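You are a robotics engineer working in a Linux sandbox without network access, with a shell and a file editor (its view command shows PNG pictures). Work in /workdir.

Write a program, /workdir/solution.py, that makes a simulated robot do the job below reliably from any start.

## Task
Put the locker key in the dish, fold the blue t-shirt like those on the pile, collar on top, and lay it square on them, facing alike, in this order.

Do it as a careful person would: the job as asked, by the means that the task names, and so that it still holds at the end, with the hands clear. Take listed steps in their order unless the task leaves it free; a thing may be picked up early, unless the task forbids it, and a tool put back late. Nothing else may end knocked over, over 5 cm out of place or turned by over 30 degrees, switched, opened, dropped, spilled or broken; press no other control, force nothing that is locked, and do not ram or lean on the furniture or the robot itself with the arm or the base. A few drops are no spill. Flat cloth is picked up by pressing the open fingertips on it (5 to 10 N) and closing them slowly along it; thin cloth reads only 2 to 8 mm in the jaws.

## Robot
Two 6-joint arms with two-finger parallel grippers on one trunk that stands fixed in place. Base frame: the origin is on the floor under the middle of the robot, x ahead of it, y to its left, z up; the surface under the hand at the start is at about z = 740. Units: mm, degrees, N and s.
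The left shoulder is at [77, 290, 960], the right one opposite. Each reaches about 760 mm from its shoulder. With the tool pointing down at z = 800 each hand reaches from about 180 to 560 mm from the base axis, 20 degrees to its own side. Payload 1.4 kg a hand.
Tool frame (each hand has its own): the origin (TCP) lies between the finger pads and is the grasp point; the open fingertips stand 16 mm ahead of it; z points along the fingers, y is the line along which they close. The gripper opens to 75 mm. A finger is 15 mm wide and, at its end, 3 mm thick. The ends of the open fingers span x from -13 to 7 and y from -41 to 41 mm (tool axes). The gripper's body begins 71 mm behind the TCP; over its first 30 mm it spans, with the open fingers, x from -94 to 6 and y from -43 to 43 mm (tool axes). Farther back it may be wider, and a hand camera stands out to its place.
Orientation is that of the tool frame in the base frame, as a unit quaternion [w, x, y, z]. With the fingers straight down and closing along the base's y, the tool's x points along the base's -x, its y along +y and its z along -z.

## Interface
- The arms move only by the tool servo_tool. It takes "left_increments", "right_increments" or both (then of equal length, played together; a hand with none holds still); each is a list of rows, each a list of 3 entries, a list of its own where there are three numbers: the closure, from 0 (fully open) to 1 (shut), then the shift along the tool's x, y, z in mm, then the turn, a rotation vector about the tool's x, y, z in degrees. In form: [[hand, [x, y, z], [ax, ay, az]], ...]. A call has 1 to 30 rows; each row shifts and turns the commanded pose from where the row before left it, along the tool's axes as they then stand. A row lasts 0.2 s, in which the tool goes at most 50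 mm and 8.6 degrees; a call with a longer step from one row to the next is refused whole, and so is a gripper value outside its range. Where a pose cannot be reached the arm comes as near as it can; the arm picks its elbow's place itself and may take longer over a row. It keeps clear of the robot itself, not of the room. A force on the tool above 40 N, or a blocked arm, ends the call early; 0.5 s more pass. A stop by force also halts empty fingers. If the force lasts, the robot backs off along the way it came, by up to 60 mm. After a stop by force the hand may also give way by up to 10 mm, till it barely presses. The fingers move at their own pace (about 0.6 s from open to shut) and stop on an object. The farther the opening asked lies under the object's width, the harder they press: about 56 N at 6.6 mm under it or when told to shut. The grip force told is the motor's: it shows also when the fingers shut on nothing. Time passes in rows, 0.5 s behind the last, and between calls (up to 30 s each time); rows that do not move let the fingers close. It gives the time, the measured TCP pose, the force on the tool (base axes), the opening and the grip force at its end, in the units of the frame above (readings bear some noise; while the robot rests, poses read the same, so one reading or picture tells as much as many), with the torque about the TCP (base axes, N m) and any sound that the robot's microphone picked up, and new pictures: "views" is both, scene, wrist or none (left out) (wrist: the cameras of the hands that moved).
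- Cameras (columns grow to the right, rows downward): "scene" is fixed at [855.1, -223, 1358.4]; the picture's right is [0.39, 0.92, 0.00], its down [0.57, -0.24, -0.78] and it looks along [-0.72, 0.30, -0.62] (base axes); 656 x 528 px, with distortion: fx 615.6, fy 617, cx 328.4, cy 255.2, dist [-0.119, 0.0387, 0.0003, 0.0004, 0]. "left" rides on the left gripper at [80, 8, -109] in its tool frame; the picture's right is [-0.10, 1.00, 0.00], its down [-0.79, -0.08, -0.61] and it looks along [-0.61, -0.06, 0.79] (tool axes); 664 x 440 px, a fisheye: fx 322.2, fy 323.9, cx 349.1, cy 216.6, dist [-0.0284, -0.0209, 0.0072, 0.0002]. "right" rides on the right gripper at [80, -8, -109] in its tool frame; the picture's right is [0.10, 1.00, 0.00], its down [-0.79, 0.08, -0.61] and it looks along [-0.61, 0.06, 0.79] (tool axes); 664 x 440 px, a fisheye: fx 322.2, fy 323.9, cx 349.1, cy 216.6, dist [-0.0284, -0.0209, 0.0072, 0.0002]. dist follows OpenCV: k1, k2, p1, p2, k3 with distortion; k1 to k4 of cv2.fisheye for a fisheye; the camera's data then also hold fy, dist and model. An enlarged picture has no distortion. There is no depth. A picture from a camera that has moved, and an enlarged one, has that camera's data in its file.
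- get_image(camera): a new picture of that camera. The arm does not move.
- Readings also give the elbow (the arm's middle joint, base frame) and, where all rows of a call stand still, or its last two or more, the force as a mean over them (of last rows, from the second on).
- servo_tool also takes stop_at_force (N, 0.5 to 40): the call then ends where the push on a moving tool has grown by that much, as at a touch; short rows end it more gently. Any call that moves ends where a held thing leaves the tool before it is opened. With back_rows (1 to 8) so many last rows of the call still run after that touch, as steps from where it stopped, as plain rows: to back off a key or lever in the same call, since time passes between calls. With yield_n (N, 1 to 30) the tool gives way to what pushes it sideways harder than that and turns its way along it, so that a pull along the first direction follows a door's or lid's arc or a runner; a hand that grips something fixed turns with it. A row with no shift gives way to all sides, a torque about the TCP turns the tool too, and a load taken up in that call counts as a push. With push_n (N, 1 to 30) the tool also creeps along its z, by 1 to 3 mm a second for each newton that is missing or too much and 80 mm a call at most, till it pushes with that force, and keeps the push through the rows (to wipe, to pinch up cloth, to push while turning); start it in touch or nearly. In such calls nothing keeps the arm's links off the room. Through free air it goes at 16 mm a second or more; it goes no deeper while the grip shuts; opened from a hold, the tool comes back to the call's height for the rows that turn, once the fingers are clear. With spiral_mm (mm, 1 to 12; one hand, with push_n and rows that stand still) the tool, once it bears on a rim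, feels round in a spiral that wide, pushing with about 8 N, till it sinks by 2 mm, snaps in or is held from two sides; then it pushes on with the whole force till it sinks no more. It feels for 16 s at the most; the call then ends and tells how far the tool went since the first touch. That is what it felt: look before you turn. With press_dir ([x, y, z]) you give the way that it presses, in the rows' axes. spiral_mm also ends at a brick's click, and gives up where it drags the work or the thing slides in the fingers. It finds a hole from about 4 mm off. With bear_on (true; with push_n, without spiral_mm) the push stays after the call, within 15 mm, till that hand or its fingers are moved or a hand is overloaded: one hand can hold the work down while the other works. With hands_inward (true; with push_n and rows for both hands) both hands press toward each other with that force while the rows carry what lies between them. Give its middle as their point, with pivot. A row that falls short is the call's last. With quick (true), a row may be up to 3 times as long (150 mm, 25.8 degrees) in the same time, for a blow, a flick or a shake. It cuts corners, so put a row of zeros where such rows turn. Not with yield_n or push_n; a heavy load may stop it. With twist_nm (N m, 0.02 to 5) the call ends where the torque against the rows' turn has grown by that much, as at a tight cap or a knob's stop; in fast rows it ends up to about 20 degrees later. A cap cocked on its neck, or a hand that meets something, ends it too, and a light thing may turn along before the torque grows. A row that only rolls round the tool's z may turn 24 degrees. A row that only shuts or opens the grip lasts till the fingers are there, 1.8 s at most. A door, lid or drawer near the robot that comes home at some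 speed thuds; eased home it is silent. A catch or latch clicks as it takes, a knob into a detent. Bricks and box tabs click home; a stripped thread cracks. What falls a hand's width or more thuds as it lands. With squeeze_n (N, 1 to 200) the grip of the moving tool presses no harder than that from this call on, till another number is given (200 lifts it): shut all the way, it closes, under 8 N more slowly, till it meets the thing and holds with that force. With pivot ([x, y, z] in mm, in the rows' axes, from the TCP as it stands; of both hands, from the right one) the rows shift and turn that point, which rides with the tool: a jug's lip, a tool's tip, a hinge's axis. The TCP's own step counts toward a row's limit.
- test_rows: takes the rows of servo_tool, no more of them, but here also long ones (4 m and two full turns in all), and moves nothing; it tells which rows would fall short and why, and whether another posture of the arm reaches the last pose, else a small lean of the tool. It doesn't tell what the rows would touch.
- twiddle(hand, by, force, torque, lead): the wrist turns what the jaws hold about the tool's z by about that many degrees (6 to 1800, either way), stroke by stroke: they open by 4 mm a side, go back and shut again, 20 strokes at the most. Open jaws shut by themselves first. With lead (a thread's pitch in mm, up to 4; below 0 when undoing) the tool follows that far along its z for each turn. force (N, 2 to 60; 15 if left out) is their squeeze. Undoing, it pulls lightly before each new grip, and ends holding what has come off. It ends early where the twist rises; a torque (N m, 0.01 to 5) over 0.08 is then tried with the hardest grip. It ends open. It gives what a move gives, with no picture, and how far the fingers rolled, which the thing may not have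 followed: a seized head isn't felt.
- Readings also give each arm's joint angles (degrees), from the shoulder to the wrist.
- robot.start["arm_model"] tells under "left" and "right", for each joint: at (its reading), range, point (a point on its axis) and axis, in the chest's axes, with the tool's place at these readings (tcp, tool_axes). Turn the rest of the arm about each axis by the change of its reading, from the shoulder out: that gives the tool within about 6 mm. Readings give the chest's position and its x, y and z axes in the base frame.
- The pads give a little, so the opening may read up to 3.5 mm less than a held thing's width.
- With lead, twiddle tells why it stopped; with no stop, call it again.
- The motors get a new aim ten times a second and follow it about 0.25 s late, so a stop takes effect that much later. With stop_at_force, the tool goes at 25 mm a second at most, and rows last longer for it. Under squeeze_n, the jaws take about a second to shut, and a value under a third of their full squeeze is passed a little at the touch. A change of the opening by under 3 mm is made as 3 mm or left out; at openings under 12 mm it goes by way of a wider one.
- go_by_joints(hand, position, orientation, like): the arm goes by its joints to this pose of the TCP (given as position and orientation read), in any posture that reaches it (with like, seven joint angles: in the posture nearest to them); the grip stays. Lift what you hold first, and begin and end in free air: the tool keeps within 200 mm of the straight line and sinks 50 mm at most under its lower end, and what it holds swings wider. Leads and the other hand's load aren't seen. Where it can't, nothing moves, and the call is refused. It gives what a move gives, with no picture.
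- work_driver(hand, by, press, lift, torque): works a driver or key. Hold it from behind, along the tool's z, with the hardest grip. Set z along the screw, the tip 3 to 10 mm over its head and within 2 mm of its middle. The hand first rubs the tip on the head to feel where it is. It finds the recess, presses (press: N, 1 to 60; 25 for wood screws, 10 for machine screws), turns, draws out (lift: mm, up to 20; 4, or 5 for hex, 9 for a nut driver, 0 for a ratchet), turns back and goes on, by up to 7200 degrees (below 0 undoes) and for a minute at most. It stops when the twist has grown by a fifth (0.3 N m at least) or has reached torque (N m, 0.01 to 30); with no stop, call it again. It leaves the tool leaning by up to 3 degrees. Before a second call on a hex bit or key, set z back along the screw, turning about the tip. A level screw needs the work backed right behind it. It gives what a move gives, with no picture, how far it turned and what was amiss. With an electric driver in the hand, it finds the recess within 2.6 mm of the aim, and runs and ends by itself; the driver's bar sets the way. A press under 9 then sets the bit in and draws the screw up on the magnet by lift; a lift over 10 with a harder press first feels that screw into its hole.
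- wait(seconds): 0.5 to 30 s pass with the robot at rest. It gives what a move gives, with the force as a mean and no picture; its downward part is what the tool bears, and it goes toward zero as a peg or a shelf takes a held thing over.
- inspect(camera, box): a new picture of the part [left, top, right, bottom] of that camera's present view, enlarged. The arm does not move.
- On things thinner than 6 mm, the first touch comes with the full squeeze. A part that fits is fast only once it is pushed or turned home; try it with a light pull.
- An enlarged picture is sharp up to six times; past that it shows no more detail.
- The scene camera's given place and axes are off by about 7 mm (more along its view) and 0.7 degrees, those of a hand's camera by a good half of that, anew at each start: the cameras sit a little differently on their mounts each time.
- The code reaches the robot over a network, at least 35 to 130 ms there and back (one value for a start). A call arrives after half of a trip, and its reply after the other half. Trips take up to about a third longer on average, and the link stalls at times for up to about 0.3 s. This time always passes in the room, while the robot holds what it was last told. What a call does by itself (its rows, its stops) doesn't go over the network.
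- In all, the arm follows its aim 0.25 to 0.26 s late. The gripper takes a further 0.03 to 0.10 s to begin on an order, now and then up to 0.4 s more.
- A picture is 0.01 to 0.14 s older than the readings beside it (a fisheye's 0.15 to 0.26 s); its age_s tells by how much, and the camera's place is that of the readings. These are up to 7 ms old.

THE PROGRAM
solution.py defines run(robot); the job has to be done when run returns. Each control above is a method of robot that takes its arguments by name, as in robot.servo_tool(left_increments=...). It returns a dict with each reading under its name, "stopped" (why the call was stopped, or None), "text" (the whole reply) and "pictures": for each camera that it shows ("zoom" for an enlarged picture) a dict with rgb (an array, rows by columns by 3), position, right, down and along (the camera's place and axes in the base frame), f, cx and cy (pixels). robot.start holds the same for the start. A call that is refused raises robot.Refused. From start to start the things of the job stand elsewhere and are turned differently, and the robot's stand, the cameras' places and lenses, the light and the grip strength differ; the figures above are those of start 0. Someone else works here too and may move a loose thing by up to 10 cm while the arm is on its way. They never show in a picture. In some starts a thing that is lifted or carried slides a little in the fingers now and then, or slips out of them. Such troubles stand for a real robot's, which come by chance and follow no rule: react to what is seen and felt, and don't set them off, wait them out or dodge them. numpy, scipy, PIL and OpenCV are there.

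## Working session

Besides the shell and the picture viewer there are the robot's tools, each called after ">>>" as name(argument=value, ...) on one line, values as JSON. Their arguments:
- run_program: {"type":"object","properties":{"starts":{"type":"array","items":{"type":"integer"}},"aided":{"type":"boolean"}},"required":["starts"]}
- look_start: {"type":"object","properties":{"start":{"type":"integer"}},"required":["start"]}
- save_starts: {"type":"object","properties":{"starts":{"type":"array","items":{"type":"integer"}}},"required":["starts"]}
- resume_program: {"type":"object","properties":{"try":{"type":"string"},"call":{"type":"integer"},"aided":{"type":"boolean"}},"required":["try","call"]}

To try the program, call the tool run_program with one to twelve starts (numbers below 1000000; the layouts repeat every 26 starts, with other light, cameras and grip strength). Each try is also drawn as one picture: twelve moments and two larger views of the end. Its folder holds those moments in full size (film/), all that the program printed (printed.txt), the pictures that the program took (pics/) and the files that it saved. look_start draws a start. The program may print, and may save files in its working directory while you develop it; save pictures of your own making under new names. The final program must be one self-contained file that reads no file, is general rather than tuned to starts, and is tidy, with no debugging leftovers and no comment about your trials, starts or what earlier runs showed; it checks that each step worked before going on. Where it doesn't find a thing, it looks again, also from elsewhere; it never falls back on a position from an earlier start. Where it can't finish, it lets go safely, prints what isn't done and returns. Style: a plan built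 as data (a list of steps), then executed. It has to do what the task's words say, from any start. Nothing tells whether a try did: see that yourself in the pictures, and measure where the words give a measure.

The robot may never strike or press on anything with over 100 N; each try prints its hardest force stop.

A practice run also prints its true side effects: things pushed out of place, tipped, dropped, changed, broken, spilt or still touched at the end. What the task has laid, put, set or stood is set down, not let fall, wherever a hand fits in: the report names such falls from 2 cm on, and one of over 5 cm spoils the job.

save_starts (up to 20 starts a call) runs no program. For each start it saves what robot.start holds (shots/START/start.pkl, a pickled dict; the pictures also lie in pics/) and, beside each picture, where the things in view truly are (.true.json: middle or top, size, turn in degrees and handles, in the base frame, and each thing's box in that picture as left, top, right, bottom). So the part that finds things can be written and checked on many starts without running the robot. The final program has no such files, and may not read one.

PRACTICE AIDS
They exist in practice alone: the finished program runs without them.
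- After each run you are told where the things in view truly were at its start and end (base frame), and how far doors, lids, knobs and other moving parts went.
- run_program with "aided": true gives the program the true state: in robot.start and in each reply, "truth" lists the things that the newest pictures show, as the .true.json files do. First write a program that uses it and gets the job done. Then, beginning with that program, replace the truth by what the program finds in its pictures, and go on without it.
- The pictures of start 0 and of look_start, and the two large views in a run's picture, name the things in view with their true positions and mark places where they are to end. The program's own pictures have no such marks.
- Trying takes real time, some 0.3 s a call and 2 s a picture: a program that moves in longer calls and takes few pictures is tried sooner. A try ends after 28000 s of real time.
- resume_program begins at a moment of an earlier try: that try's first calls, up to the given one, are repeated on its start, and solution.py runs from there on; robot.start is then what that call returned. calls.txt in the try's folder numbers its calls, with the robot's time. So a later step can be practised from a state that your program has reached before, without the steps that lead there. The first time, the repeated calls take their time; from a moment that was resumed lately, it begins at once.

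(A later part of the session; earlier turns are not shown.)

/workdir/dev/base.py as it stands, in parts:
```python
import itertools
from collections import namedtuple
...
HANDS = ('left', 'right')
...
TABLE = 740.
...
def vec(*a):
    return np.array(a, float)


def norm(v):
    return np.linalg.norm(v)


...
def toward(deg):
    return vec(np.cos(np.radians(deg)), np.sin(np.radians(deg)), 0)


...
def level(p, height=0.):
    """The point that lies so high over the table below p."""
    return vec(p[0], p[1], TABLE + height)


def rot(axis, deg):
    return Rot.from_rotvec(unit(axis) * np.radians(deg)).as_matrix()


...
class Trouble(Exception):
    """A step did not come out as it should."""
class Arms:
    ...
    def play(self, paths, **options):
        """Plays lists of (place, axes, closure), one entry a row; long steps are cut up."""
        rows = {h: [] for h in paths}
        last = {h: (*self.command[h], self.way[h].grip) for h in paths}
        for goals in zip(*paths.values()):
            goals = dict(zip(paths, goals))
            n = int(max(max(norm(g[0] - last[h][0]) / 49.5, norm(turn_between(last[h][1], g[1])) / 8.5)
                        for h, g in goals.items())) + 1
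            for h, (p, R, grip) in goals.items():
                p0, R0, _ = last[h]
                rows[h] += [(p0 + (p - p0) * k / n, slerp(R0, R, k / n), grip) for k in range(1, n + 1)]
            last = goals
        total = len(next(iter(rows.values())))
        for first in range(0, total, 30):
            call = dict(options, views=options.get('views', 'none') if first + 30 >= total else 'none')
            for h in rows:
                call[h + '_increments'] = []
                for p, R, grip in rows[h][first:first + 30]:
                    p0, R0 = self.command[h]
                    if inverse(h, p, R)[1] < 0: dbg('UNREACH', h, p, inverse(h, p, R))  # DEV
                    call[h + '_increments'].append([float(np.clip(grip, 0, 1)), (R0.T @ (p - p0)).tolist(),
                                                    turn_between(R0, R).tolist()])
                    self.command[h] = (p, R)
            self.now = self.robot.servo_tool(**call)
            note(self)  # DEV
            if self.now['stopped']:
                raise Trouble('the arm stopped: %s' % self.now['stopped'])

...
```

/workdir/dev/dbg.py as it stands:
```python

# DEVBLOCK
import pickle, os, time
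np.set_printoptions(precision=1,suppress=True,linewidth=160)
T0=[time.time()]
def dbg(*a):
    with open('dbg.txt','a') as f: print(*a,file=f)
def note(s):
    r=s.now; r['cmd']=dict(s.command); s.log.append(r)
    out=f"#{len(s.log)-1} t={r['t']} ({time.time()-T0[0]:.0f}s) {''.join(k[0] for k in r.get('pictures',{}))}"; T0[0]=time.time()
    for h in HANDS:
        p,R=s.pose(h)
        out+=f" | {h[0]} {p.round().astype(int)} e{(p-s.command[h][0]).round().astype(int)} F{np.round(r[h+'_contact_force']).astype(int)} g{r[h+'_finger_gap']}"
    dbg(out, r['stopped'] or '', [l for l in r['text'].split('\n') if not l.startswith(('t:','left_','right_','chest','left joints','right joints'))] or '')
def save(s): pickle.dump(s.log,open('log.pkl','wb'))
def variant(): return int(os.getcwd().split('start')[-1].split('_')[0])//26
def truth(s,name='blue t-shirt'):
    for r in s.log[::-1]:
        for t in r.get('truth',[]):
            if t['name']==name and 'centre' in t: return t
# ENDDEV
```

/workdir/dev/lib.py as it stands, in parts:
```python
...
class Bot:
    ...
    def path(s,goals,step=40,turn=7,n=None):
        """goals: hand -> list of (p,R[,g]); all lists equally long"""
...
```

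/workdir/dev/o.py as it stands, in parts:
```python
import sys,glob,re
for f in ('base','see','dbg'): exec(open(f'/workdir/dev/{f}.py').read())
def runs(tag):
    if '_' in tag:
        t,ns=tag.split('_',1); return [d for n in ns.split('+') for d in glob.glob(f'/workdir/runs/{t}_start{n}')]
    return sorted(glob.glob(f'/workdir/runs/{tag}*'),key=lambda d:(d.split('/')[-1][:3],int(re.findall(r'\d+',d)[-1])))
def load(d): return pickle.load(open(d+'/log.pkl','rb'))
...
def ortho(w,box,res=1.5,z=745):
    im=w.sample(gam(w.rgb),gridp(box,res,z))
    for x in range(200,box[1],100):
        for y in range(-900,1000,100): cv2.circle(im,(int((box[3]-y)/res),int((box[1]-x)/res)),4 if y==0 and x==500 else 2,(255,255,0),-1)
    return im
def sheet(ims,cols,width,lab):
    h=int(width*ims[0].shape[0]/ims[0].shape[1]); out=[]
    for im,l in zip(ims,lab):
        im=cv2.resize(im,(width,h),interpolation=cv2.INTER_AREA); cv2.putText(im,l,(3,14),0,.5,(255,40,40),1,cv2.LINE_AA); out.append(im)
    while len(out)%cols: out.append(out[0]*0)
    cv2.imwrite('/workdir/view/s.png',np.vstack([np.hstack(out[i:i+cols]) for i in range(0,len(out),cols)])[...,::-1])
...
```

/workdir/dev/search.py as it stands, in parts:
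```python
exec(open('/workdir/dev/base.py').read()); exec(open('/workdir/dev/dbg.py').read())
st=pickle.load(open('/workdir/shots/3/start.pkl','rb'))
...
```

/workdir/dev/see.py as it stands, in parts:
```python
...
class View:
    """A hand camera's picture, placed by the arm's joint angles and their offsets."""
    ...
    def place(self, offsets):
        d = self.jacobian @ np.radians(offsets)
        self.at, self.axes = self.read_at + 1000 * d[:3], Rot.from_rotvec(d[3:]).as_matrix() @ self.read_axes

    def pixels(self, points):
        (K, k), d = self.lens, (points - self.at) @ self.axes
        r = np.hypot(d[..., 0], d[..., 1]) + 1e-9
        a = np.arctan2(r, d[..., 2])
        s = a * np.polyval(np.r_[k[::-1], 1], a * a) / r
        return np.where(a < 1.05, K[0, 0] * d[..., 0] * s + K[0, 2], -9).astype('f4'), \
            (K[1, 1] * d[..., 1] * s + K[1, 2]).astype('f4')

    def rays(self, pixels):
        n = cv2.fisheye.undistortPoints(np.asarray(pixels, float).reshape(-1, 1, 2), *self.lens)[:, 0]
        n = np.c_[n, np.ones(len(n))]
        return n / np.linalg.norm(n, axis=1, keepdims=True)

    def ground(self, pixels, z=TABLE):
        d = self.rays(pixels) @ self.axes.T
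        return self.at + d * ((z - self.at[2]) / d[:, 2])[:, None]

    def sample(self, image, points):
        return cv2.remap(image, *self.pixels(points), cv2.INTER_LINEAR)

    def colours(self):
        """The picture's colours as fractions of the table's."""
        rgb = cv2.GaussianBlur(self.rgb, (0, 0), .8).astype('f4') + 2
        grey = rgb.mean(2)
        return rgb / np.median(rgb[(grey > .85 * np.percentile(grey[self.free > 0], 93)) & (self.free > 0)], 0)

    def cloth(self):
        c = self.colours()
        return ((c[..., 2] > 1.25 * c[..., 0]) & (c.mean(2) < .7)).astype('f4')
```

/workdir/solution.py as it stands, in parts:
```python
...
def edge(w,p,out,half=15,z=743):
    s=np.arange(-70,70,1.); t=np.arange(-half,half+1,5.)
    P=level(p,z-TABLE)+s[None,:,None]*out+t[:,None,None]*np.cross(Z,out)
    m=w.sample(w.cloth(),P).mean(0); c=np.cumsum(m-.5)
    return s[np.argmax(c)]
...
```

View /workdir/view/s.png

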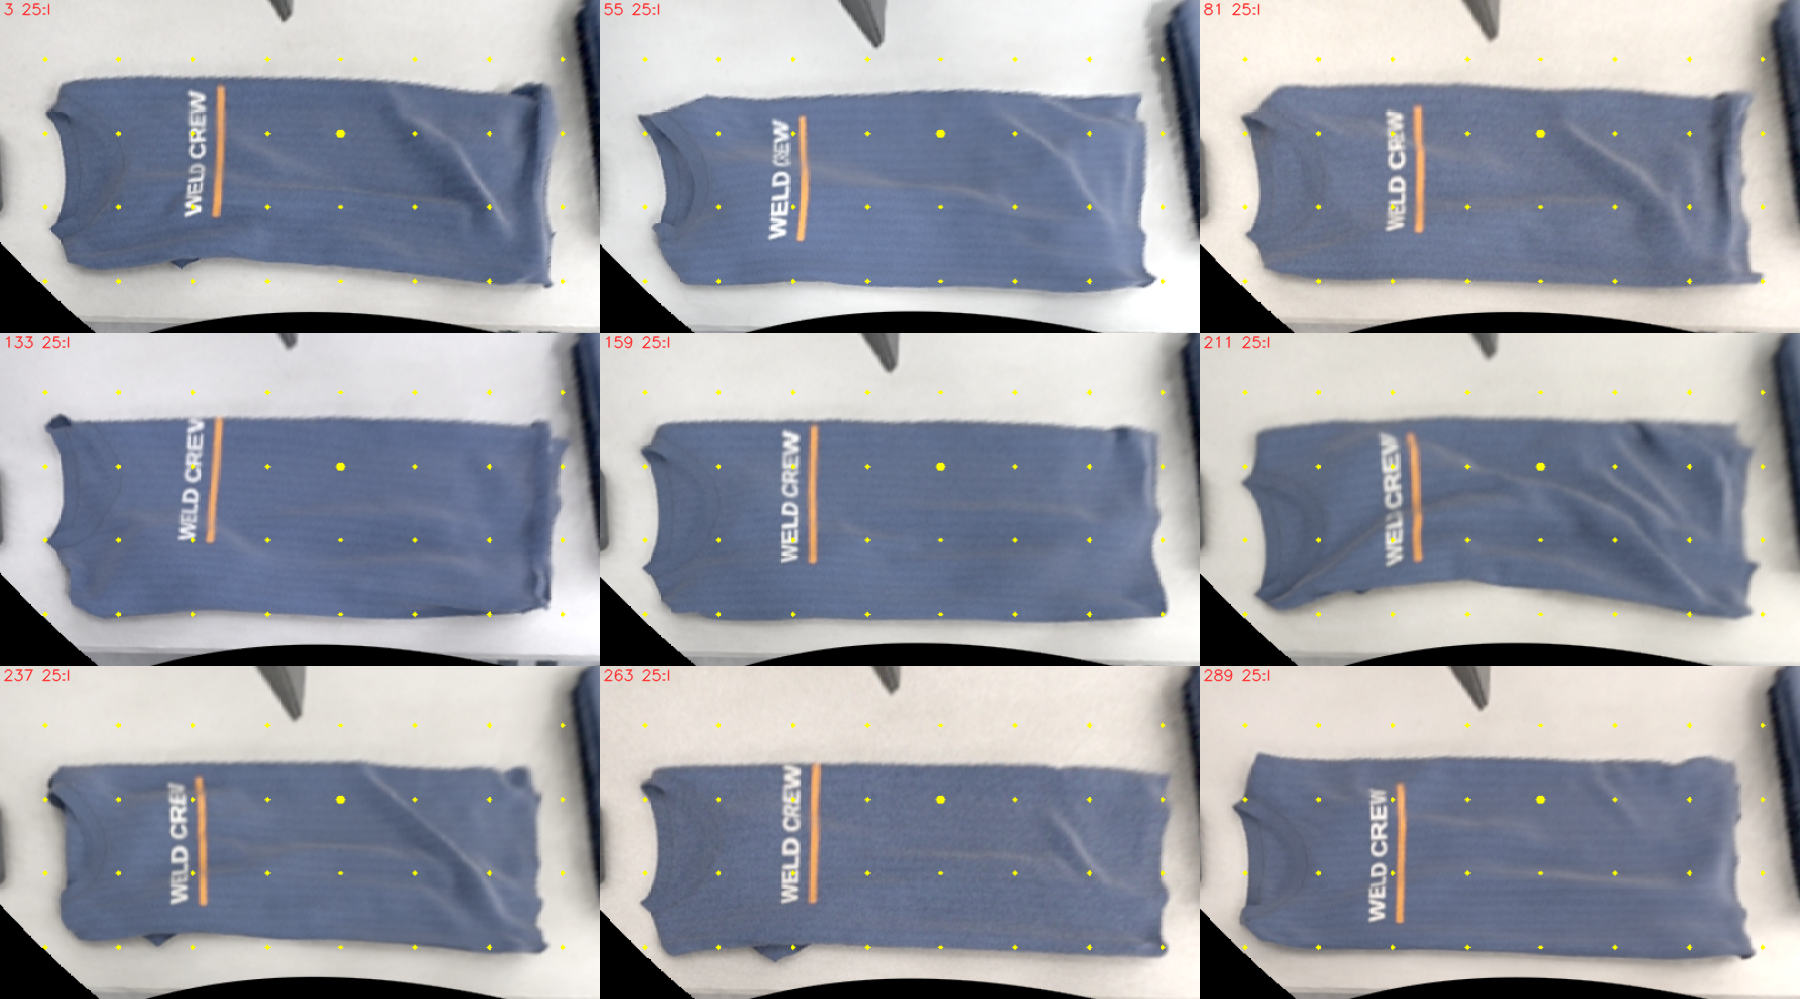

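```bash
cd /workdir && cat > dev/cal.py <<'E'


# ---------------------------------------------------------------- finding the joints' offsets
OFFSET_SPREAD = vec(.5, .6, .6, 2.5, 2.5, 2.5)    # degrees, fixed for a run
JOINT_PLAY = vec(.1, .1, .1, .5, .4, 1.)          # degrees, from picture to picture


def features(view):
    u, v = view.pixels(grid((150, 950, -800, 700), 1.5, TABLE + 15))
    grey = (255 * np.clip(view.colours().mean(2) / 1.15, 0, 1) ** .6).astype('u1')
    usable = cv2.erode(cv2.remap(view.free, u, v, cv2.INTER_NEAREST), np.ones((13, 13)))
    points, marks = cv2.SIFT_create(1200, contrastThreshold=.008).detectAndCompute(
        cv2.remap(grey, u, v, cv2.INTER_LINEAR), usable)
    p = np.array([k.pt for k in points], 'f4').reshape(-1, 2)
    if len(p) < 8:
        return None
    return p, marks, view.rays(np.hstack([cv2.remap(m, p[:, :1], p[:, 1:], cv2.INTER_LINEAR) for m in (u, v)]))


def matches(views):
    found, pairs = [features(w) for w in views], []
    for a, b in itertools.combinations(range(len(views)), 2):
        if found[a] is None or found[b] is None:
            continue
        (pa, ma, ra), (pb, mb, rb) = found[a], found[b]
        ij = [(m.queryIdx, m.trainIdx) for m, n in cv2.BFMatcher().knnMatch(ma, mb, k=2)
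              if m.distance < .8 * n.distance and norm(pa[m.queryIdx] - pb[m.trainIdx]) < 90]
        if len(ij) >= 8:
            i, j = np.array(ij).T
            good = cv2.estimateAffine2D(pa[i], pb[j], ransacReprojThreshold=20.)[1]
            if good is not None and good.sum() >= 6:
                pairs += [(a, b, ra[m], rb[n]) for m, n in np.array(ij)[good[:, 0] > 0][:100]]
    return pairs


def calibrate(views, extra=()):
    pairs = matches(views) + list(extra)
    ia, ib, ra, rb = (np.array(c) for c in list(zip(*pairs))[:4])
    band = np.array([p[4] if len(p) > 4 else (TABLE, TABLE + 65) for p in pairs])
    gain = np.array([p[5] if len(p) > 4 else 1 for p in pairs])[:, None]

    def errors(x):
        x = x.reshape(-1, 6)
        for w, play in zip(views, x[2:]):
            w.place(x[HANDS.index(w.hand)] * OFFSET_SPREAD + play * JOINT_PLAY)
        axes, at = np.array([w.axes for w in views]), np.array([w.at for w in views])
        a, b = np.einsum('nij,nj->ni', axes[ia], ra), np.einsum('nij,nj->ni', axes[ib], rb)
        d, ab = at[ib] - at[ia], (a * b).sum(1)
        far, near = ((at[ia, 2, None] - band) / np.maximum(-a[:, 2:], .05)).T
        t = np.clip(((d * a).sum(1) - ab * (d * b).sum(1)) / np.maximum(1 - ab * ab, 1e-6), near, far)
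        seen = a * t[:, None] - d
        return 320 * (seen / np.linalg.norm(seen, axis=1, keepdims=True) - b)

    x = np.zeros(6 * (2 + len(views)))
    for soft in (30, 20, 10, 5, 3, 2, 1.5, 1.5):
        e = errors(x)
        weight = gain / np.sqrt(1 + (e * e).sum(1, keepdims=True) / soft ** 2)**2 / max(1.5, soft / 4)
        J = np.array([((errors(x + 1e-3 * d) - e) * weight).ravel() * 1e3 for d in np.eye(len(x))]).T
        x = x - np.linalg.solve(J.T @ J + np.eye(len(x)), J.T @ (e * weight).ravel() + x)
    e = np.linalg.norm(errors(x), axis=1)
    return {h: x[6 * i:6 * i + 6] * OFFSET_SPREAD for i, h in enumerate(HANDS)}, (len(e), np.median(e).round(2))
E
cat >> dev/see.py <<'E'


def grid(box, pitch, z):
    """Points at height z over (x0, x1, y0, y1), laid out as a picture with the far left corner first."""
    x, y = np.meshgrid(np.arange(box[1], box[0], -pitch), np.arange(box[3], box[2], -pitch), indexing='ij')
    return np.dstack([x, y, np.full(x.shape, z)])


def blobs(mask):
    """The connected parts of a mask, the largest first."""
    n, labels, stats, _ = cv2.connectedComponentsWithStats(mask.astype('u1'))
    return [labels == k + 1 for k in np.argsort(-stats[1:, cv2.CC_STAT_AREA])[:8]]


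def knob_pixel(view):
    """Where the key's red knob is in the picture, or None."""
    c = view.colours()
    red = (c[..., 0] > 1.9 * c[..., 1]) & (c[..., 0] > 1.9 * c[..., 2]) & (c[..., 1] < 1.35 * c[..., 2]) \
        & (c[..., 0] > .2) & (view.free > 0)
    for blob in blobs(cv2.morphologyEx(red.astype('u1'), cv2.MORPH_CLOSE, np.ones((5, 5)))):
        hull = cv2.convexHull(cv2.findNonZero(blob.astype('u1')))
        m = cv2.moments(hull)
        if m['m00'] < 40 or not view.free[cv2.dilate(blob.astype('u1'), np.ones((5, 5))) > 0].all():
            continue
        pixel = vec(m['m10'], m['m01']) / m['m00']
        width = 2 * np.sqrt(m['m00'] / np.pi) * norm(view.ground(pixel, TABLE + 12)[0] - view.at) / view.lens[0][0, 0]
        if 22 < width < 46:
            return pixel
E
cat > dev/t.py <<'E'
import sys; sys.path.insert(0,'/workdir/dev')
from o import *
exec(open('/workdir/dev/cal.py').read())
for d in runs('013'):
    log=load(d); t=time.time()
    vs=[View(log[i],h) for i in range(4) for h in HANDS]
    kp=[knob_pixel(w) for w in vs]
    raw=np.array([w.ground(k,752)[0,:2] for w,k in zip(vs,kp) if k is not None])
    ex=[(a,b,vs[a].rays(kp[a])[0],vs[b].rays(kp[b])[0],(751,753),3) for a,b in itertools.combinations(range(8),2) if kp[a] is not None and kp[b] is not None]
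    for e in ((),ex):
        off,q=calibrate(vs,e)
        K=np.array([w.ground(k,752)[0,:2] for w,k in zip(vs,kp) if k is not None])
        K2=np.array([View(log[i//2],w.hand,off[w.hand]).ground(k,752)[0,:2] for i,(w,k) in enumerate(zip(vs,kp)) if k is not None])
        print(d[-3:],q[0],q[1],len(K),'raw',raw.std(0),K.mean(0)-(341.3,-205.8),K.std(0),K2.std(0),off['left'],off['right'],round(time.time()-t,1))
E
python3 dev/t.py; python3 dev/o.py 013_3+55 4 450 0 4:r:r 4:l:r 19:l:r 19:r:r
```

```text
rt3 464 0.39 6 raw [ 5.1 10.5] [4.1 2.1] [0.9 0.7] [2.4 3.6] [-0.4  0.1  0.   0.7 -0.3  1.7] [ 0.4 -0.1  0.1 -1.2 -1.1 -1.3] 1.3
rt3 497 0.33 6 raw [ 5.1 10.5] [5.7 5.2] [0.2 0.4] [2.3 3.4] [-0.5  0.1  0.   0.6 -0.2  1.7] [ 0.7 -0.2 -0.  -1.3 -1.2 -1.3] 2.5
t29 372 0.5 6 raw [3.9 7.5] [-3.3 -0.5] [1.  2.7] [2.  4.7] [-0.2  0.5  0.3  0.5 -0.4  2. ] [ 0.2 -0.4 -0.3 -0.2 -1.2 -1.3] 1.3
t29 383 0.56 6 raw [3.9 7.5] [-3.3  0. ] [0.2 0.7] [2.  3.8] [-0.5  0.3  0.2  0.9 -0.4  2. ] [ 0.7 -0.4 -0.1 -0.5 -1.1 -1.5] 2.5
t55 457 0.46 6 raw [4.6 8.6] [-1.9  3.8] [0.8 1.4] [4.4 2.1] [-0.4  0.5 -0.1  0.4 -0.6  0.9] [ 0.5 -0.2 -0.1 -0.6 -1.2 -1. ] 1.4
t55 427 0.45 6 raw [4.6 8.6] [-0.6  6.9] [0.2 0.6] [4. 2.] [-0.5  0.5  0.   0.3 -0.4  1.1] [ 0.8 -0.2 -0.2 -0.7 -1.3 -1.1] 2.6
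t81 405 0.6 6 raw [4.5 8.9] [-2.2  5.1] [0.5 2.7] [3.5 3.9] [-0.2 -0.1 -0.3  1.3 -0.2  1.7] [ 0.3 -0.3 -0.3 -0.5 -1.3 -1. ] 1.3
t81 419 0.46 6 raw [4.5 8.9] [-1.9  2.9] [0.2 0.4] [3.5 2.6] [-0.4 -0.  -0.4  1.5 -0.6  1.8] [ 0.9 -0.3 -0.5 -0.3 -0.9 -0.8] 2.5
107 355 0.43 6 raw [6.5 6.7] [-8.2  3.7] [0.4 1.3] [3.9 2.9] [-0.  -0.2 -0.3  1.6 -0.2  1.7] [ 0.  -0.2 -0.3 -0.4 -1.4 -1.3] 1.2
107 354 0.37 6 raw [6.5 6.7] [-5.7  3.3] [0.1 0.3] [4.  3.1] [-0.  -0.  -0.2  1.3 -0.1  1.8] [ 0.1 -0.2 -0.3 -0.6 -1.3 -1.2] 2.3
133 451 0.49 6 raw [9.  7.8] [-6.3  8.8] [0.8 1.9] [5.7 2.8] [ 0.1 -0.2 -0.2  1.6 -0.3  1.4] [ 0.1  0.   0.  -0.8 -1.1 -0.3] 1.2
133 496 0.45 6 raw [9.  7.8] [-3.8  9.6] [0.2 0.5] [5.9 2.7] [ 0.1 -0.2 -0.3  1.6 -0.2  1.6] [ 0.5 -0.1 -0.2 -0.8 -0.9 -0.2] 2.3
159 405 0.46 6 raw [5.1 6.4] [-5.4  2.3] [1.  1.4] [3.7 2.8] [-0.2 -0.  -0.2  1.5 -0.2  1.8] [ 0.1 -0.8 -0.6  0.1 -1.4 -0.9] 1.3
159 451 0.42 6 raw [5.1 6.4] [-1.6  4.3] [0.2 0.4] [3.8 4.3] [-0.2  0.2 -0.1  1.2 -0.   2. ] [ 0.6 -0.5 -0.6 -0.4 -1.1 -0.7] 2.5
185 418 0.4 5 raw [5.7 9.7] [3.5 1.3] [0.6 1.2] [4.7 4.3] [-0.2 -0.1 -0.2  0.9  0.1  2.2] [ 0.3 -0.2  0.2 -1.3 -1.5 -1.3] 1.3
185 448 0.49 5 raw [5.7 9.7] [1.3 0.7] [0.2 0.5] [5.1 4.1] [-0.5 -0.1 -0.1  1.1 -0.1  2.1] [ 0.4 -0.   0.2 -1.2 -1.5 -1.5] 2.4
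211 417 0.47 6 raw [4.2 8. ] [-2.4  3.9] [1.3 1. ] [3.2 2.1] [-0.1  0.  -0.2  1.  -0.3  1.7] [ 0.3  0.1  0.1 -1.1 -1.2 -0.9] 1.3
211 413 0.52 6 raw [4.2 8. ] [-2.6  5.4] [0.2 0.4] [3.2 2.3] [-0.3  0.1 -0.1  1.  -0.4  1.6] [ 0.5 -0.1  0.  -1.  -1.4 -1. ] 2.5
237 381 0.62 5 raw [ 7.3 12.8] [-7.9  1.7] [0.4 2.4] [3.6 3.8] [-0.4 -0.3 -0.2  1.6 -0.5  1.6] [-0.1  0.2 -0.  -1.3 -1.8 -1.6] 1.3
237 397 0.53 5 raw [ 7.3 12.8] [-6.7  2.6] [0.1 0.6] [3.6 3.2] [-0.4 -0.2 -0.3  1.6 -0.5  1.7] [ 0.3  0.4 -0.1 -1.5 -1.6 -1.4] 2.4
263 418 0.52 6 raw [5.9 8.2] [-2.6  0.3] [0.9 1.3] [4.3 1.4] [-0.4  0.7  0.2  0.5 -0.2  1.6] [ 0.3 -0.1 -0.  -1.2 -1.4 -1.3] 1.3
263 464 0.53 6 raw [5.9 8.2] [-0.1  3.6] [0.3 0.4] [3.6 1.7] [-0.4  0.5  0.2  0.5  0.2  1.8] [ 0.8 -0.1 -0.  -1.4 -1.4 -1.2] 2.5
289 407 0.48 4 raw [3.6 5.9] [-5.   7.5] [1.2 0.6] [2.9 5.2] [-0.3 -0.1 -0.   1.4 -0.2  1.1] [ 0.  -0.2  0.  -0.3 -1.7 -0.8] 1.3
289 373 0.44 4 raw [3.6 5.9] [-5.5  8. ] [0.2 0.1] [2.6 5.3] [-0.3 -0.  -0.1  1.3 -0.2  1.1] [ 0.1 -0.3 -0.  -0.2 -1.7 -0.9] 2.4
```

View /workdir/view/s.png

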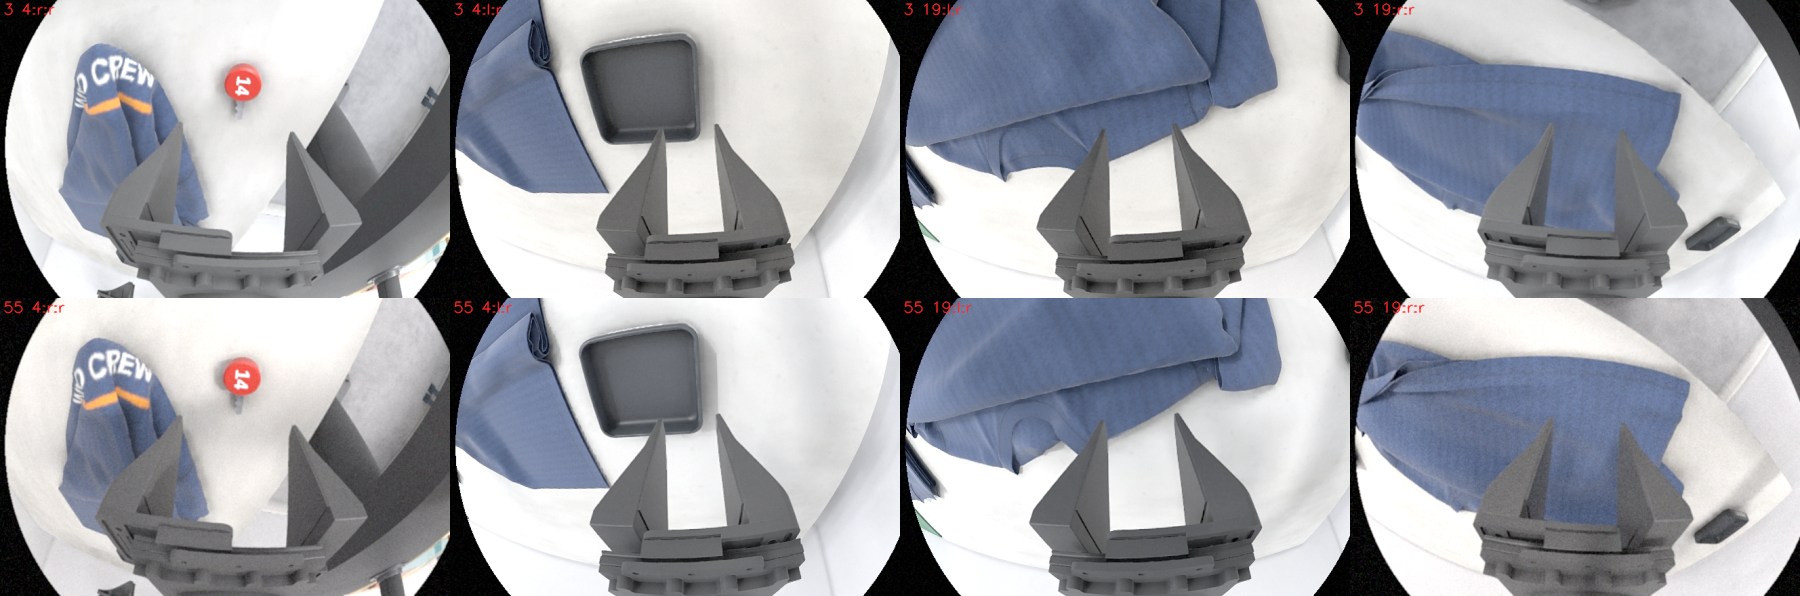

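```bash
cd /workdir && python3 - <<'E'
s=open('dev/cal.py').read()
s=s.replace("def calibrate(views, extra=()):\n    pairs = matches(views) + list(extra)\n    ia, ib, ra, rb = (np.array(c) for c in list(zip(*pairs))[:4])\n    band = np.array([p[4] if len(p) > 4 else (TABLE, TABLE + 65) for p in pairs])\n    gain = np.array([p[5] if len(p) > 4 else 1 for p in pairs])[:, None]\n",
'''def calibrate(views):
    """The joint offsets of both arms with which the pictures agree about the things on the table."""
    pairs = matches(views)
    if len(pairs) < 40:
        raise Trouble('the pictures have too little in common')
    ia, ib, ra, rb = (np.array(c) for c in zip(*pairs))
    band = vec(TABLE, TABLE + 65)
''')
s=s.replace("weight = gain / np.sqrt(1 + (e * e).sum(1, keepdims=True) / soft ** 2)**2 / max(1.5, soft / 4)","weight = 1 / (1 + (e * e).sum(1, keepdims=True) / soft ** 2) / max(1.5, soft / 4)")
s=s.replace("    e = np.linalg.norm(errors(x), axis=1)\n    return {h: x[6 * i:6 * i + 6] * OFFSET_SPREAD for i, h in enumerate(HANDS)}, (len(e), np.median(e).round(2))","    errors(x)\n    return {h: x[6 * i:6 * i + 6] * OFFSET_SPREAD for i, h in enumerate(HANDS)}")
open('dev/cal.py','w').write(s)
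s=open('dev/see.py').read()
s=s.replace("""        return ((c[..., 2] > 1.25 * c[..., 0]) & (c.mean(2) < .7)).astype('f4')""",
"""        return (c[..., 2] > 1.25 * c[..., 0]) & (c.mean(2) < .7) | self.stripe()

    def stripe(self):
        r, g, b = np.moveaxis(self.colours(), 2, 0)
        return (r > 1.7 * b) & (g > 1.25 * b) & (r > .4)

    def dark(self):
        c = self.colours()
        return (c[..., 2] < 1.25 * c[..., 0]) & (c.max(2) < .45)""")
s=s.replace("    def colours(self):","    @functools.cache\n    def colours(self):")
s+='''

Fit = namedtuple('Fit', 'at angle score')


class Map:
    """A top view of one kind of thing: 1 where every picture shows it, -1 where one does not, 0 where none sees."""
    BOX, PITCH = (120, 980, -860, 780), 2.

    def __init__(self, views, kind=View.cloth, height=3.):
        points = grid(self.BOX, self.PITCH, TABLE + height)
        value = np.full(points.shape[:2], 2., 'f4')
        for w in views:
            seen = w.sample(w.free.astype('f4'), points) > .99
            value[seen] = np.minimum(value, 2 * w.sample(kind(w).astype('f4'), points) - 1)[seen]
        self.points, self.value = points, np.where(value > 1, 0, value).astype('f4')

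    def cell(self, p):
        return np.stack([self.BOX[3] - p[..., 1], self.BOX[1] - p[..., 0]], -1) / self.PITCH

    def inside(self, polygon):
        return cv2.fillPoly(np.zeros(self.value.shape, 'u1'), [np.rint(self.cell(polygon)).astype('i4')], 1) > 0

    def fit(self, outline, near, radius, angles, band=9):
        """Where, and how turned, a piece of outline (the thing on its left) fits best; the score is 1 at most."""
        line = np.vstack([np.linspace(a, b, int(norm(np.subtract(b, a))) + 1) for a, b in zip(outline, outline[1:])])
        inward = np.gradient(line, axis=0) @ [[0, 1], [-1, 0]]
        inward /= np.linalg.norm(inward, axis=1, keepdims=True) + 1e-9
        depth = np.arange(-band + .5, band)
        probes = np.pad((line + depth[:, None, None] * inward).reshape(-1, 2), ((0, 0), (0, 1)))
        weight = np.repeat(np.sign(depth), len(line)) / len(probes)
        k, r = int(np.linalg.norm(probes, axis=1).max() / self.PITCH) + 2, int(radius / self.PITCH)
        u, v = np.rint(self.cell(near)).astype(int)
        patch = cv2.warpAffine(self.value, vec([1, 0, k + r - u], [0, 1, k + r - v]), (2 * (k + r) + 1,) * 2)
        best = Fit(level(near), 0., -1.)
        for angle in angles:
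            kernel = np.zeros((2 * k + 1,) * 2, 'f4')
            np.add.at(kernel, tuple(np.rint(k - (probes @ rot(Z, angle).T)[:, :2] / self.PITCH).astype(int).T), weight)
            _, score, _, (du, dv) = cv2.minMaxLoc(cv2.matchTemplate(patch, kernel, cv2.TM_CCORR))
            if score > best.score:
                best = Fit(vec(self.BOX[1] - (v + dv - r) * self.PITCH, self.BOX[3] - (u + du - r) * self.PITCH, TABLE),
                           float(angle), score)
        return best


def placed(fit, x, y):
    """The point (x, y) of a fitted thing, on the table."""
    return fit.at + x * toward(fit.angle) + y * toward(fit.angle + 90)


def rectangle(length, width):
    return [(length / 2 * i, width / 2 * j) for i, j in ((1, 1), (-1, 1), (-1, -1), (1, -1), (1, 1))]


def span(middle, half, step=2.):
    return middle + np.arange(-half, half + .01, step)
'''
open('dev/see.py','w').write(s)
s=open('dev/base.py').read()
s=s.replace("import itertools","import functools\nimport itertools")
s=s.replace("""            if self.now['stopped']:
                raise Trouble('the arm stopped: %s' % self.now['stopped'])""","""            if self.now['stopped'] or 'out of reach' in self.now['text']:
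                raise Trouble('the arm stopped: %s' % (self.now['stopped'] or 'out of reach'))""")
open('dev/base.py','w').write(s)
E
cat > dev/shape.py <<'E'


# ---------------------------------------------------------------- outlines (x toward the collar, y to the left)
NEAR_HEM_CORNER = [(80, 0), (0, 0), (0, 80)][::-1]
FAR_HEM_CORNER = [(45, 0), (0, 0), (0, -140)]
SHOULDER = [(0, 0), (2, 45), (8, 60), (18, 69), (8, 78), (0, 100), (-17, 143), (-35, 175)]
NECKLINE = [(x, -y) for x, y in SHOULDER[:0:-1]] + SHOULDER


def table_edge(views):
    """The x of the table's near edge."""
    points = grid((140, 420, -300, 300), 2., TABLE)
    rises = []
    for w in views:
        shade = np.where(w.sample(w.free, points) > 0, w.sample(w.colours().min(2), points), np.nan)
        rises.append(np.clip(shade[:-4] - shade[4:], -.15, .15))
    return points[2 + np.argmax(np.nansum(np.hstack(rises), 1)), 0, 0]
E
cat > dev/mk.sh <<'E'
#!/bin/bash
cd /workdir; cat dev/base.py dev/see.py dev/cal.py dev/shape.py dev/dbg.py "$@" > solution.py; python3 -m py_compile solution.py; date
E
sed -i "s/for f in ('base','see','dbg')/for f in ('base','see','cal','shape','dbg')/" dev/o.py
cat >> dev/o.py <<'E'
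def drawfit(im,box,res,fit,outline,col=(255,0,0)):
    P=np.array([placed(fit,*p) for p in outline]); cv2.polylines(im,[np.rint(np.c_[box[3]-P[:,1],box[1]-P[:,0]]/res).astype('i4')],False,col,1,cv2.LINE_AA)
E
cat > dev/t.py <<'E'
import sys; sys.path.insert(0,'/workdir/dev')
from o import *
ims=[];lab=[]
for d in runs('013'):
    log=load(d); t=time.time()
    vs=[View(log[i],h) for i in range(4) for h in HANDS]
    off=calibrate(vs); V=lambda i,h:View(log[i],h,off[h])
    N=Map(vs[2:4]).fit(NEAR_HEM_CORNER,vec(300,250,0),150,span(-90,20,3))
    best=max(((Map([vs[5]],height=30).fit(rectangle(l,w),vec(550,-470,0),150,span(0,16,2)),l,w) for l in (360,372,384) for w in (286,300)),key=lambda f:f[0].score)
    print(d[-3:],table_edge(vs),N,best)
    if len(log)<19: continue
    m=Map([V(18,'left'),V(18,'right')])
    C=m.fit(FAR_HEM_CORNER,vec(260,190,0),70,span(20,20)); S=m.fit(NECKLINE,vec(580,60,0),90,span(0,12))
    m2=Map([V(19,'left')]); S2=m2.fit(SHOULDER,S.at,18,span(S.angle,10)); C2=Map([V(19,'right')]).fit(FAR_HEM_CORNER,C.at,24,span(C.angle,10))
    print('   ',*[f'{f.at[:2]} {f.angle} {f.score:.2f} |' for f in (C,C2,S,S2)],round(time.time()-t,1))
    box=(220,660,-200,360); im=ortho(V(18,'left'),box); drawfit(im,box,1.5,C,FAR_HEM_CORNER); drawfit(im,box,1.5,S,NECKLINE);drawfit(im,box,1.5,S2,SHOULDER,(0,255,0)); ims.append(im); lab.append(d[-3:])
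box=(300,800,-720,-84); im=ortho(vs[5],box,z=770); drawfit(im,box,1.5,best[0],rectangle(*best[1:])); ims.append(im); lab.append('')
sheet(ims,4,370,lab)
E
python3 dev/t.py
```

```text
rt3 242.0 Fit(at=array([286., 270., 740.]), angle=-83.0, score=0.8613762855529785) (Fit(at=array([ 552., -450.,  740.]), angle=12.0, score=0.3606552183628082), 360, 286)
    [256. 182.] 22.0 0.84 | [252. 196.] 22.0 0.81 | [586.  72.] 4.0 0.74 | [576.  54.] -6.0 0.22 | 2.5
t29 236.0 Fit(at=array([286., 270., 740.]), angle=-86.0, score=0.8598156571388245) (Fit(at=array([ 542., -456.,  740.]), angle=12.0, score=0.35236141085624695), 360, 286)
    [246. 188.] 20.0 0.83 | [242. 196.] 20.0 0.90 | [554.  48.] 10.0 0.52 | [564.  66.] 0.0 0.22 | 2.7
t55 238.0 Fit(at=array([286., 276., 740.]), angle=-86.0, score=0.8615679144859314) (Fit(at=array([ 544., -448.,  740.]), angle=12.0, score=0.35915714502334595), 360, 286)
    [246. 186.] 22.0 0.84 | [240. 190.] 22.0 0.86 | [578.  84.] 10.0 0.65 | [568.  90.] 8.0 0.43 | 2.7
t81 238.0 Fit(at=array([286., 272., 740.]), angle=-86.0, score=0.8828967809677124) (Fit(at=array([ 546., -448.,  740.]), angle=12.0, score=0.35059481859207153), 360, 286)
    [250. 178.] 28.0 0.83 | [240. 188.] 28.0 0.83 | [558.  82.] 4.0 0.56 | [546. 100.] -2.0 0.29 | 3.0
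107 234.0 Fit(at=array([282., 270., 740.]), angle=-86.0, score=0.87395840883255) (Fit(at=array([ 536., -448.,  740.]), angle=12.0, score=0.35884544253349304), 360, 286)
133 238.0 Fit(at=array([286., 272., 740.]), angle=-86.0, score=0.8702229261398315) (Fit(at=array([ 538., -446.,  740.]), angle=12.0, score=0.35197508335113525), 360, 286)
    [248. 166.] 32.0 0.71 | [240. 190.] 30.0 0.58 | [560.  54.] 8.0 0.49 | [576.  36.] 18.0 0.13 | 2.7
159 234.0 Fit(at=array([282., 268., 740.]), angle=-83.0, score=0.8597787618637085) (Fit(at=array([ 542., -448.,  740.]), angle=12.0, score=0.3519641160964966), 360, 286)
    [250. 188.] 20.0 0.83 | [246. 200.] 22.0 0.86 | [562.  64.] 4.0 0.74 | [570.  48.] -2.0 0.23 | 2.6
185 242.0 Fit(at=array([288., 266., 740.]), angle=-83.0, score=0.8608973026275635) (Fit(at=array([ 548., -448.,  740.]), angle=12.0, score=0.41395291686058044), 360, 286)
    [250. 174.] 32.0 0.82 | [242. 190.] 30.0 0.81 | [568.  38.] 8.0 0.48 | [586.  46.] -2.0 0.21 | 2.7
211 238.0 Fit(at=array([286., 272., 740.]), angle=-86.0, score=0.8777046203613281) (Fit(at=array([ 540., -436.,  740.]), angle=12.0, score=0.3515861928462982), 360, 286)
    [250. 182.] 26.0 0.80 | [242. 192.] 24.0 0.81 | [576.  92.] 8.0 0.75 | [590.  94.] 14.0 0.46 | 2.8
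237 230.0 Fit(at=array([282., 272., 740.]), angle=-86.0, score=0.8533440828323364) (Fit(at=array([ 538., -450.,  740.]), angle=12.0, score=0.3750682473182678), 360, 286)
    [246. 182.] 24.0 0.85 | [242. 190.] 24.0 0.84 | [556.  98.] 0.0 0.46 | [550.  98.] -10.0 0.24 | 2.7
263 234.0 Fit(at=array([284., 274., 740.]), angle=-86.0, score=0.86119544506073) (Fit(at=array([ 544., -450.,  740.]), angle=12.0, score=0.40031251311302185), 360, 286)
    [248. 182.] 24.0 0.81 | [244. 192.] 24.0 0.85 | [562.  68.] 2.0 0.79 | [574.  86.] 6.0 0.24 | 2.9
289 234.0 Fit(at=array([284., 276., 740.]), angle=-86.0, score=0.8572885990142822) (Fit(at=array([ 540., -444.,  740.]), angle=12.0, score=0.3416614830493927), 360, 286)
    [256. 188.] 26.0 0.82 | [248. 190.] 28.0 0.82 | [556.  70.] 12.0 0.53 | [570.  70.] 2.0 0.22 | 2.6
```

View /workdir/view/s.png

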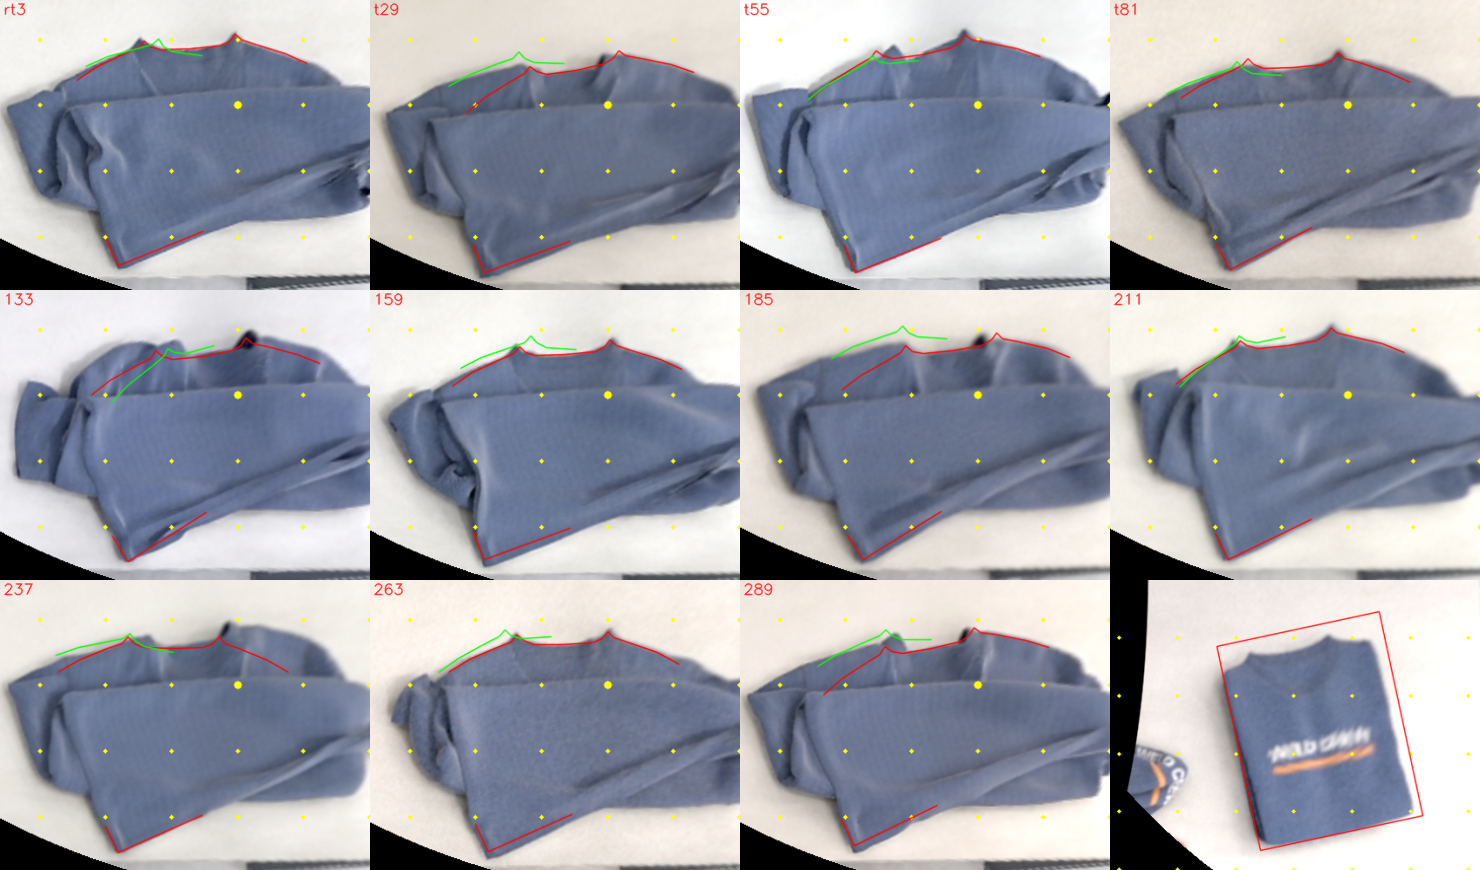

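```bash
cd /workdir && cat > dev/t.py <<'E'
import sys; sys.path.insert(0,'/workdir/dev')
from o import *
import json
for i in (1,2,14,22):
    for f in glob.glob(f'/workdir/shots/{i}/pics/*.true.json'):
        for t in json.load(open(f))['things']:
            if t['name'].startswith('folded'): print(i,{k:v for k,v in t.items() if k not in('box','name')})
ims=[];lab=[]
for d in runs('013_289+159'):
    log=load(d); vs=[View(log[i],h) for i in range(4) for h in HANDS]; off=calibrate(vs)
    print([t for t in log[0]['truth'] if t['name'].startswith('fold')])
    im=ortho(vs[5],(310,780,-690,-220),.7,z=779); 
    drawfit(im,(310,780,-690,-220),.7,Fit(vec(542,-453,0),12,0),rectangle(372,286)); ims.append(im); lab.append(d[-3:])
sheet(ims,2,600,lab)
E
python3 dev/t.py
```

```text
1 {'centre': [557.0, -435.0, 769.0], 'size': [286.0, 372.0, 20.0], 'yaw': -92.0, 'tilt': 0, 'foot_top_z': [760.0, 779.0]}
1 {'centre': [574.0, -445.0, 749.0], 'size': [286.0, 372.0, 20.0], 'yaw': -94.0, 'tilt': 0, 'foot_top_z': [736.0, 762.0]}
1 {'centre': [557.0, -435.0, 769.0], 'size': [286.0, 372.0, 20.0], 'yaw': -92.0, 'tilt': 0, 'foot_top_z': [760.0, 779.0]}
1 {'centre': [574.0, -445.0, 749.0], 'size': [286.0, 372.0, 20.0], 'yaw': -94.0, 'tilt': 0, 'foot_top_z': [736.0, 762.0]}
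1 {'centre': [557.0, -435.0, 769.0], 'size': [286.0, 372.0, 20.0], 'yaw': -92.0, 'tilt': 0, 'foot_top_z': [760.0, 779.0]}
1 {'centre': [574.0, -445.0, 749.0], 'size': [286.0, 372.0, 20.0], 'yaw': -94.0, 'tilt': 0, 'foot_top_z': [736.0, 762.0]}
2 {'centre': [475.0, -369.0, 769.0], 'size': [286.0, 372.0, 20.0], 'yaw': -88.0, 'tilt': 0, 'foot_top_z': [760.0, 779.0]}
2 {'centre': [493.0, -374.0, 749.0], 'size': [286.0, 372.0, 20.0], 'yaw': -90.0, 'tilt': 0, 'foot_top_z': [736.0, 762.0]}
2 {'centre': [475.0, -369.0, 769.0], 'size': [286.0, 372.0, 20.0], 'yaw': -88.0, 'tilt': 0, 'foot_top_z': [760.0, 779.0]}
2 {'centre': [493.0, -374.0, 749.0], 'size': [286.0, 372.0, 20.0], 'yaw': -90.0, 'tilt': 0, 'foot_top_z': [736.0, 762.0]}
2 {'centre': [475.0, -369.0, 769.0], 'size': [286.0, 372.0, 20.0], 'yaw': -88.0, 'tilt': 0, 'foot_top_z': [760.0, 779.0]}
2 {'centre': [493.0, -374.0, 749.0], 'size': [286.0, 372.0, 20.0], 'yaw': -90.0, 'tilt': 0, 'foot_top_z': [736.0, 762.0]}
14 {'centre': [495.0, -542.0, 769.0], 'size': [286.0, 372.0, 20.0], 'yaw': -101.0, 'tilt': 0, 'foot_top_z': [760.0, 779.0]}
14 {'centre': [509.0, -550.0, 749.0], 'size': [286.0, 372.0, 20.0], 'yaw': -104.0, 'tilt': 0, 'foot_top_z': [736.0, 762.0]}
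14 {'centre': [495.0, -542.0, 769.0], 'size': [286.0, 372.0, 20.0], 'yaw': -101.0, 'tilt': 0, 'foot_top_z': [760.0, 779.0]}
14 {'centre': [509.0, -550.0, 749.0], 'size': [286.0, 372.0, 20.0], 'yaw': -104.0, 'tilt': 0, 'foot_top_z': [736.0, 762.0]}
14 {'centre': [495.0, -542.0, 769.0], 'size': [286.0, 372.0, 20.0], 'yaw': -101.0, 'tilt': 0, 'foot_top_z': [760.0, 779.0]}
14 {'centre': [509.0, -550.0, 749.0], 'size': [286.0, 372.0, 20.0], 'yaw': -104.0, 'tilt': 0, 'foot_top_z': [736.0, 762.0]}
22 {'centre': [472.0, -413.0, 769.0], 'size': [286.0, 372.0, 20.0], 'yaw': -95.0, 'tilt': 0, 'foot_top_z': [760.0, 779.0]}
22 {'centre': [488.0, -428.0, 749.0], 'size': [286.0, 372.0, 20.0], 'yaw': -97.0, 'tilt': 0, 'foot_top_z': [736.0, 762.0]}
22 {'centre': [472.0, -413.0, 769.0], 'size': [286.0, 372.0, 20.0], 'yaw': -95.0, 'tilt': 0, 'foot_top_z': [760.0, 779.0]}
22 {'centre': [488.0, -428.0, 749.0], 'size': [286.0, 372.0, 20.0], 'yaw': -97.0, 'tilt': 0, 'foot_top_z': [736.0, 762.0]}
22 {'centre': [472.0, -413.0, 769.0], 'size': [286.0, 372.0, 20.0], 'yaw': -95.0, 'tilt': 0, 'foot_top_z': [760.0, 779.0]}
22 {'centre': [488.0, -428.0, 749.0], 'size': [286.0, 372.0, 20.0], 'yaw': -97.0, 'tilt': 0, 'foot_top_z': [736.0, 762.0]}
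[{'name': 'folded blue t-shirt', 'centre': [542.0, -453.0, 769.0], 'size': [286.0, 372.0, 20.0], 'yaw': -78.0, 'tilt': 0, 'foot_top_z': [760.0, 779.0]}, {'name': 'folded blue t-shirt', 'centre': [558.0, -452.0, 749.0], 'size': [286.0, 372.0, 20.0], 'yaw': -80.0, 'tilt': 0, 'foot_top_z': [736.0, 762.0]}]
[]
```

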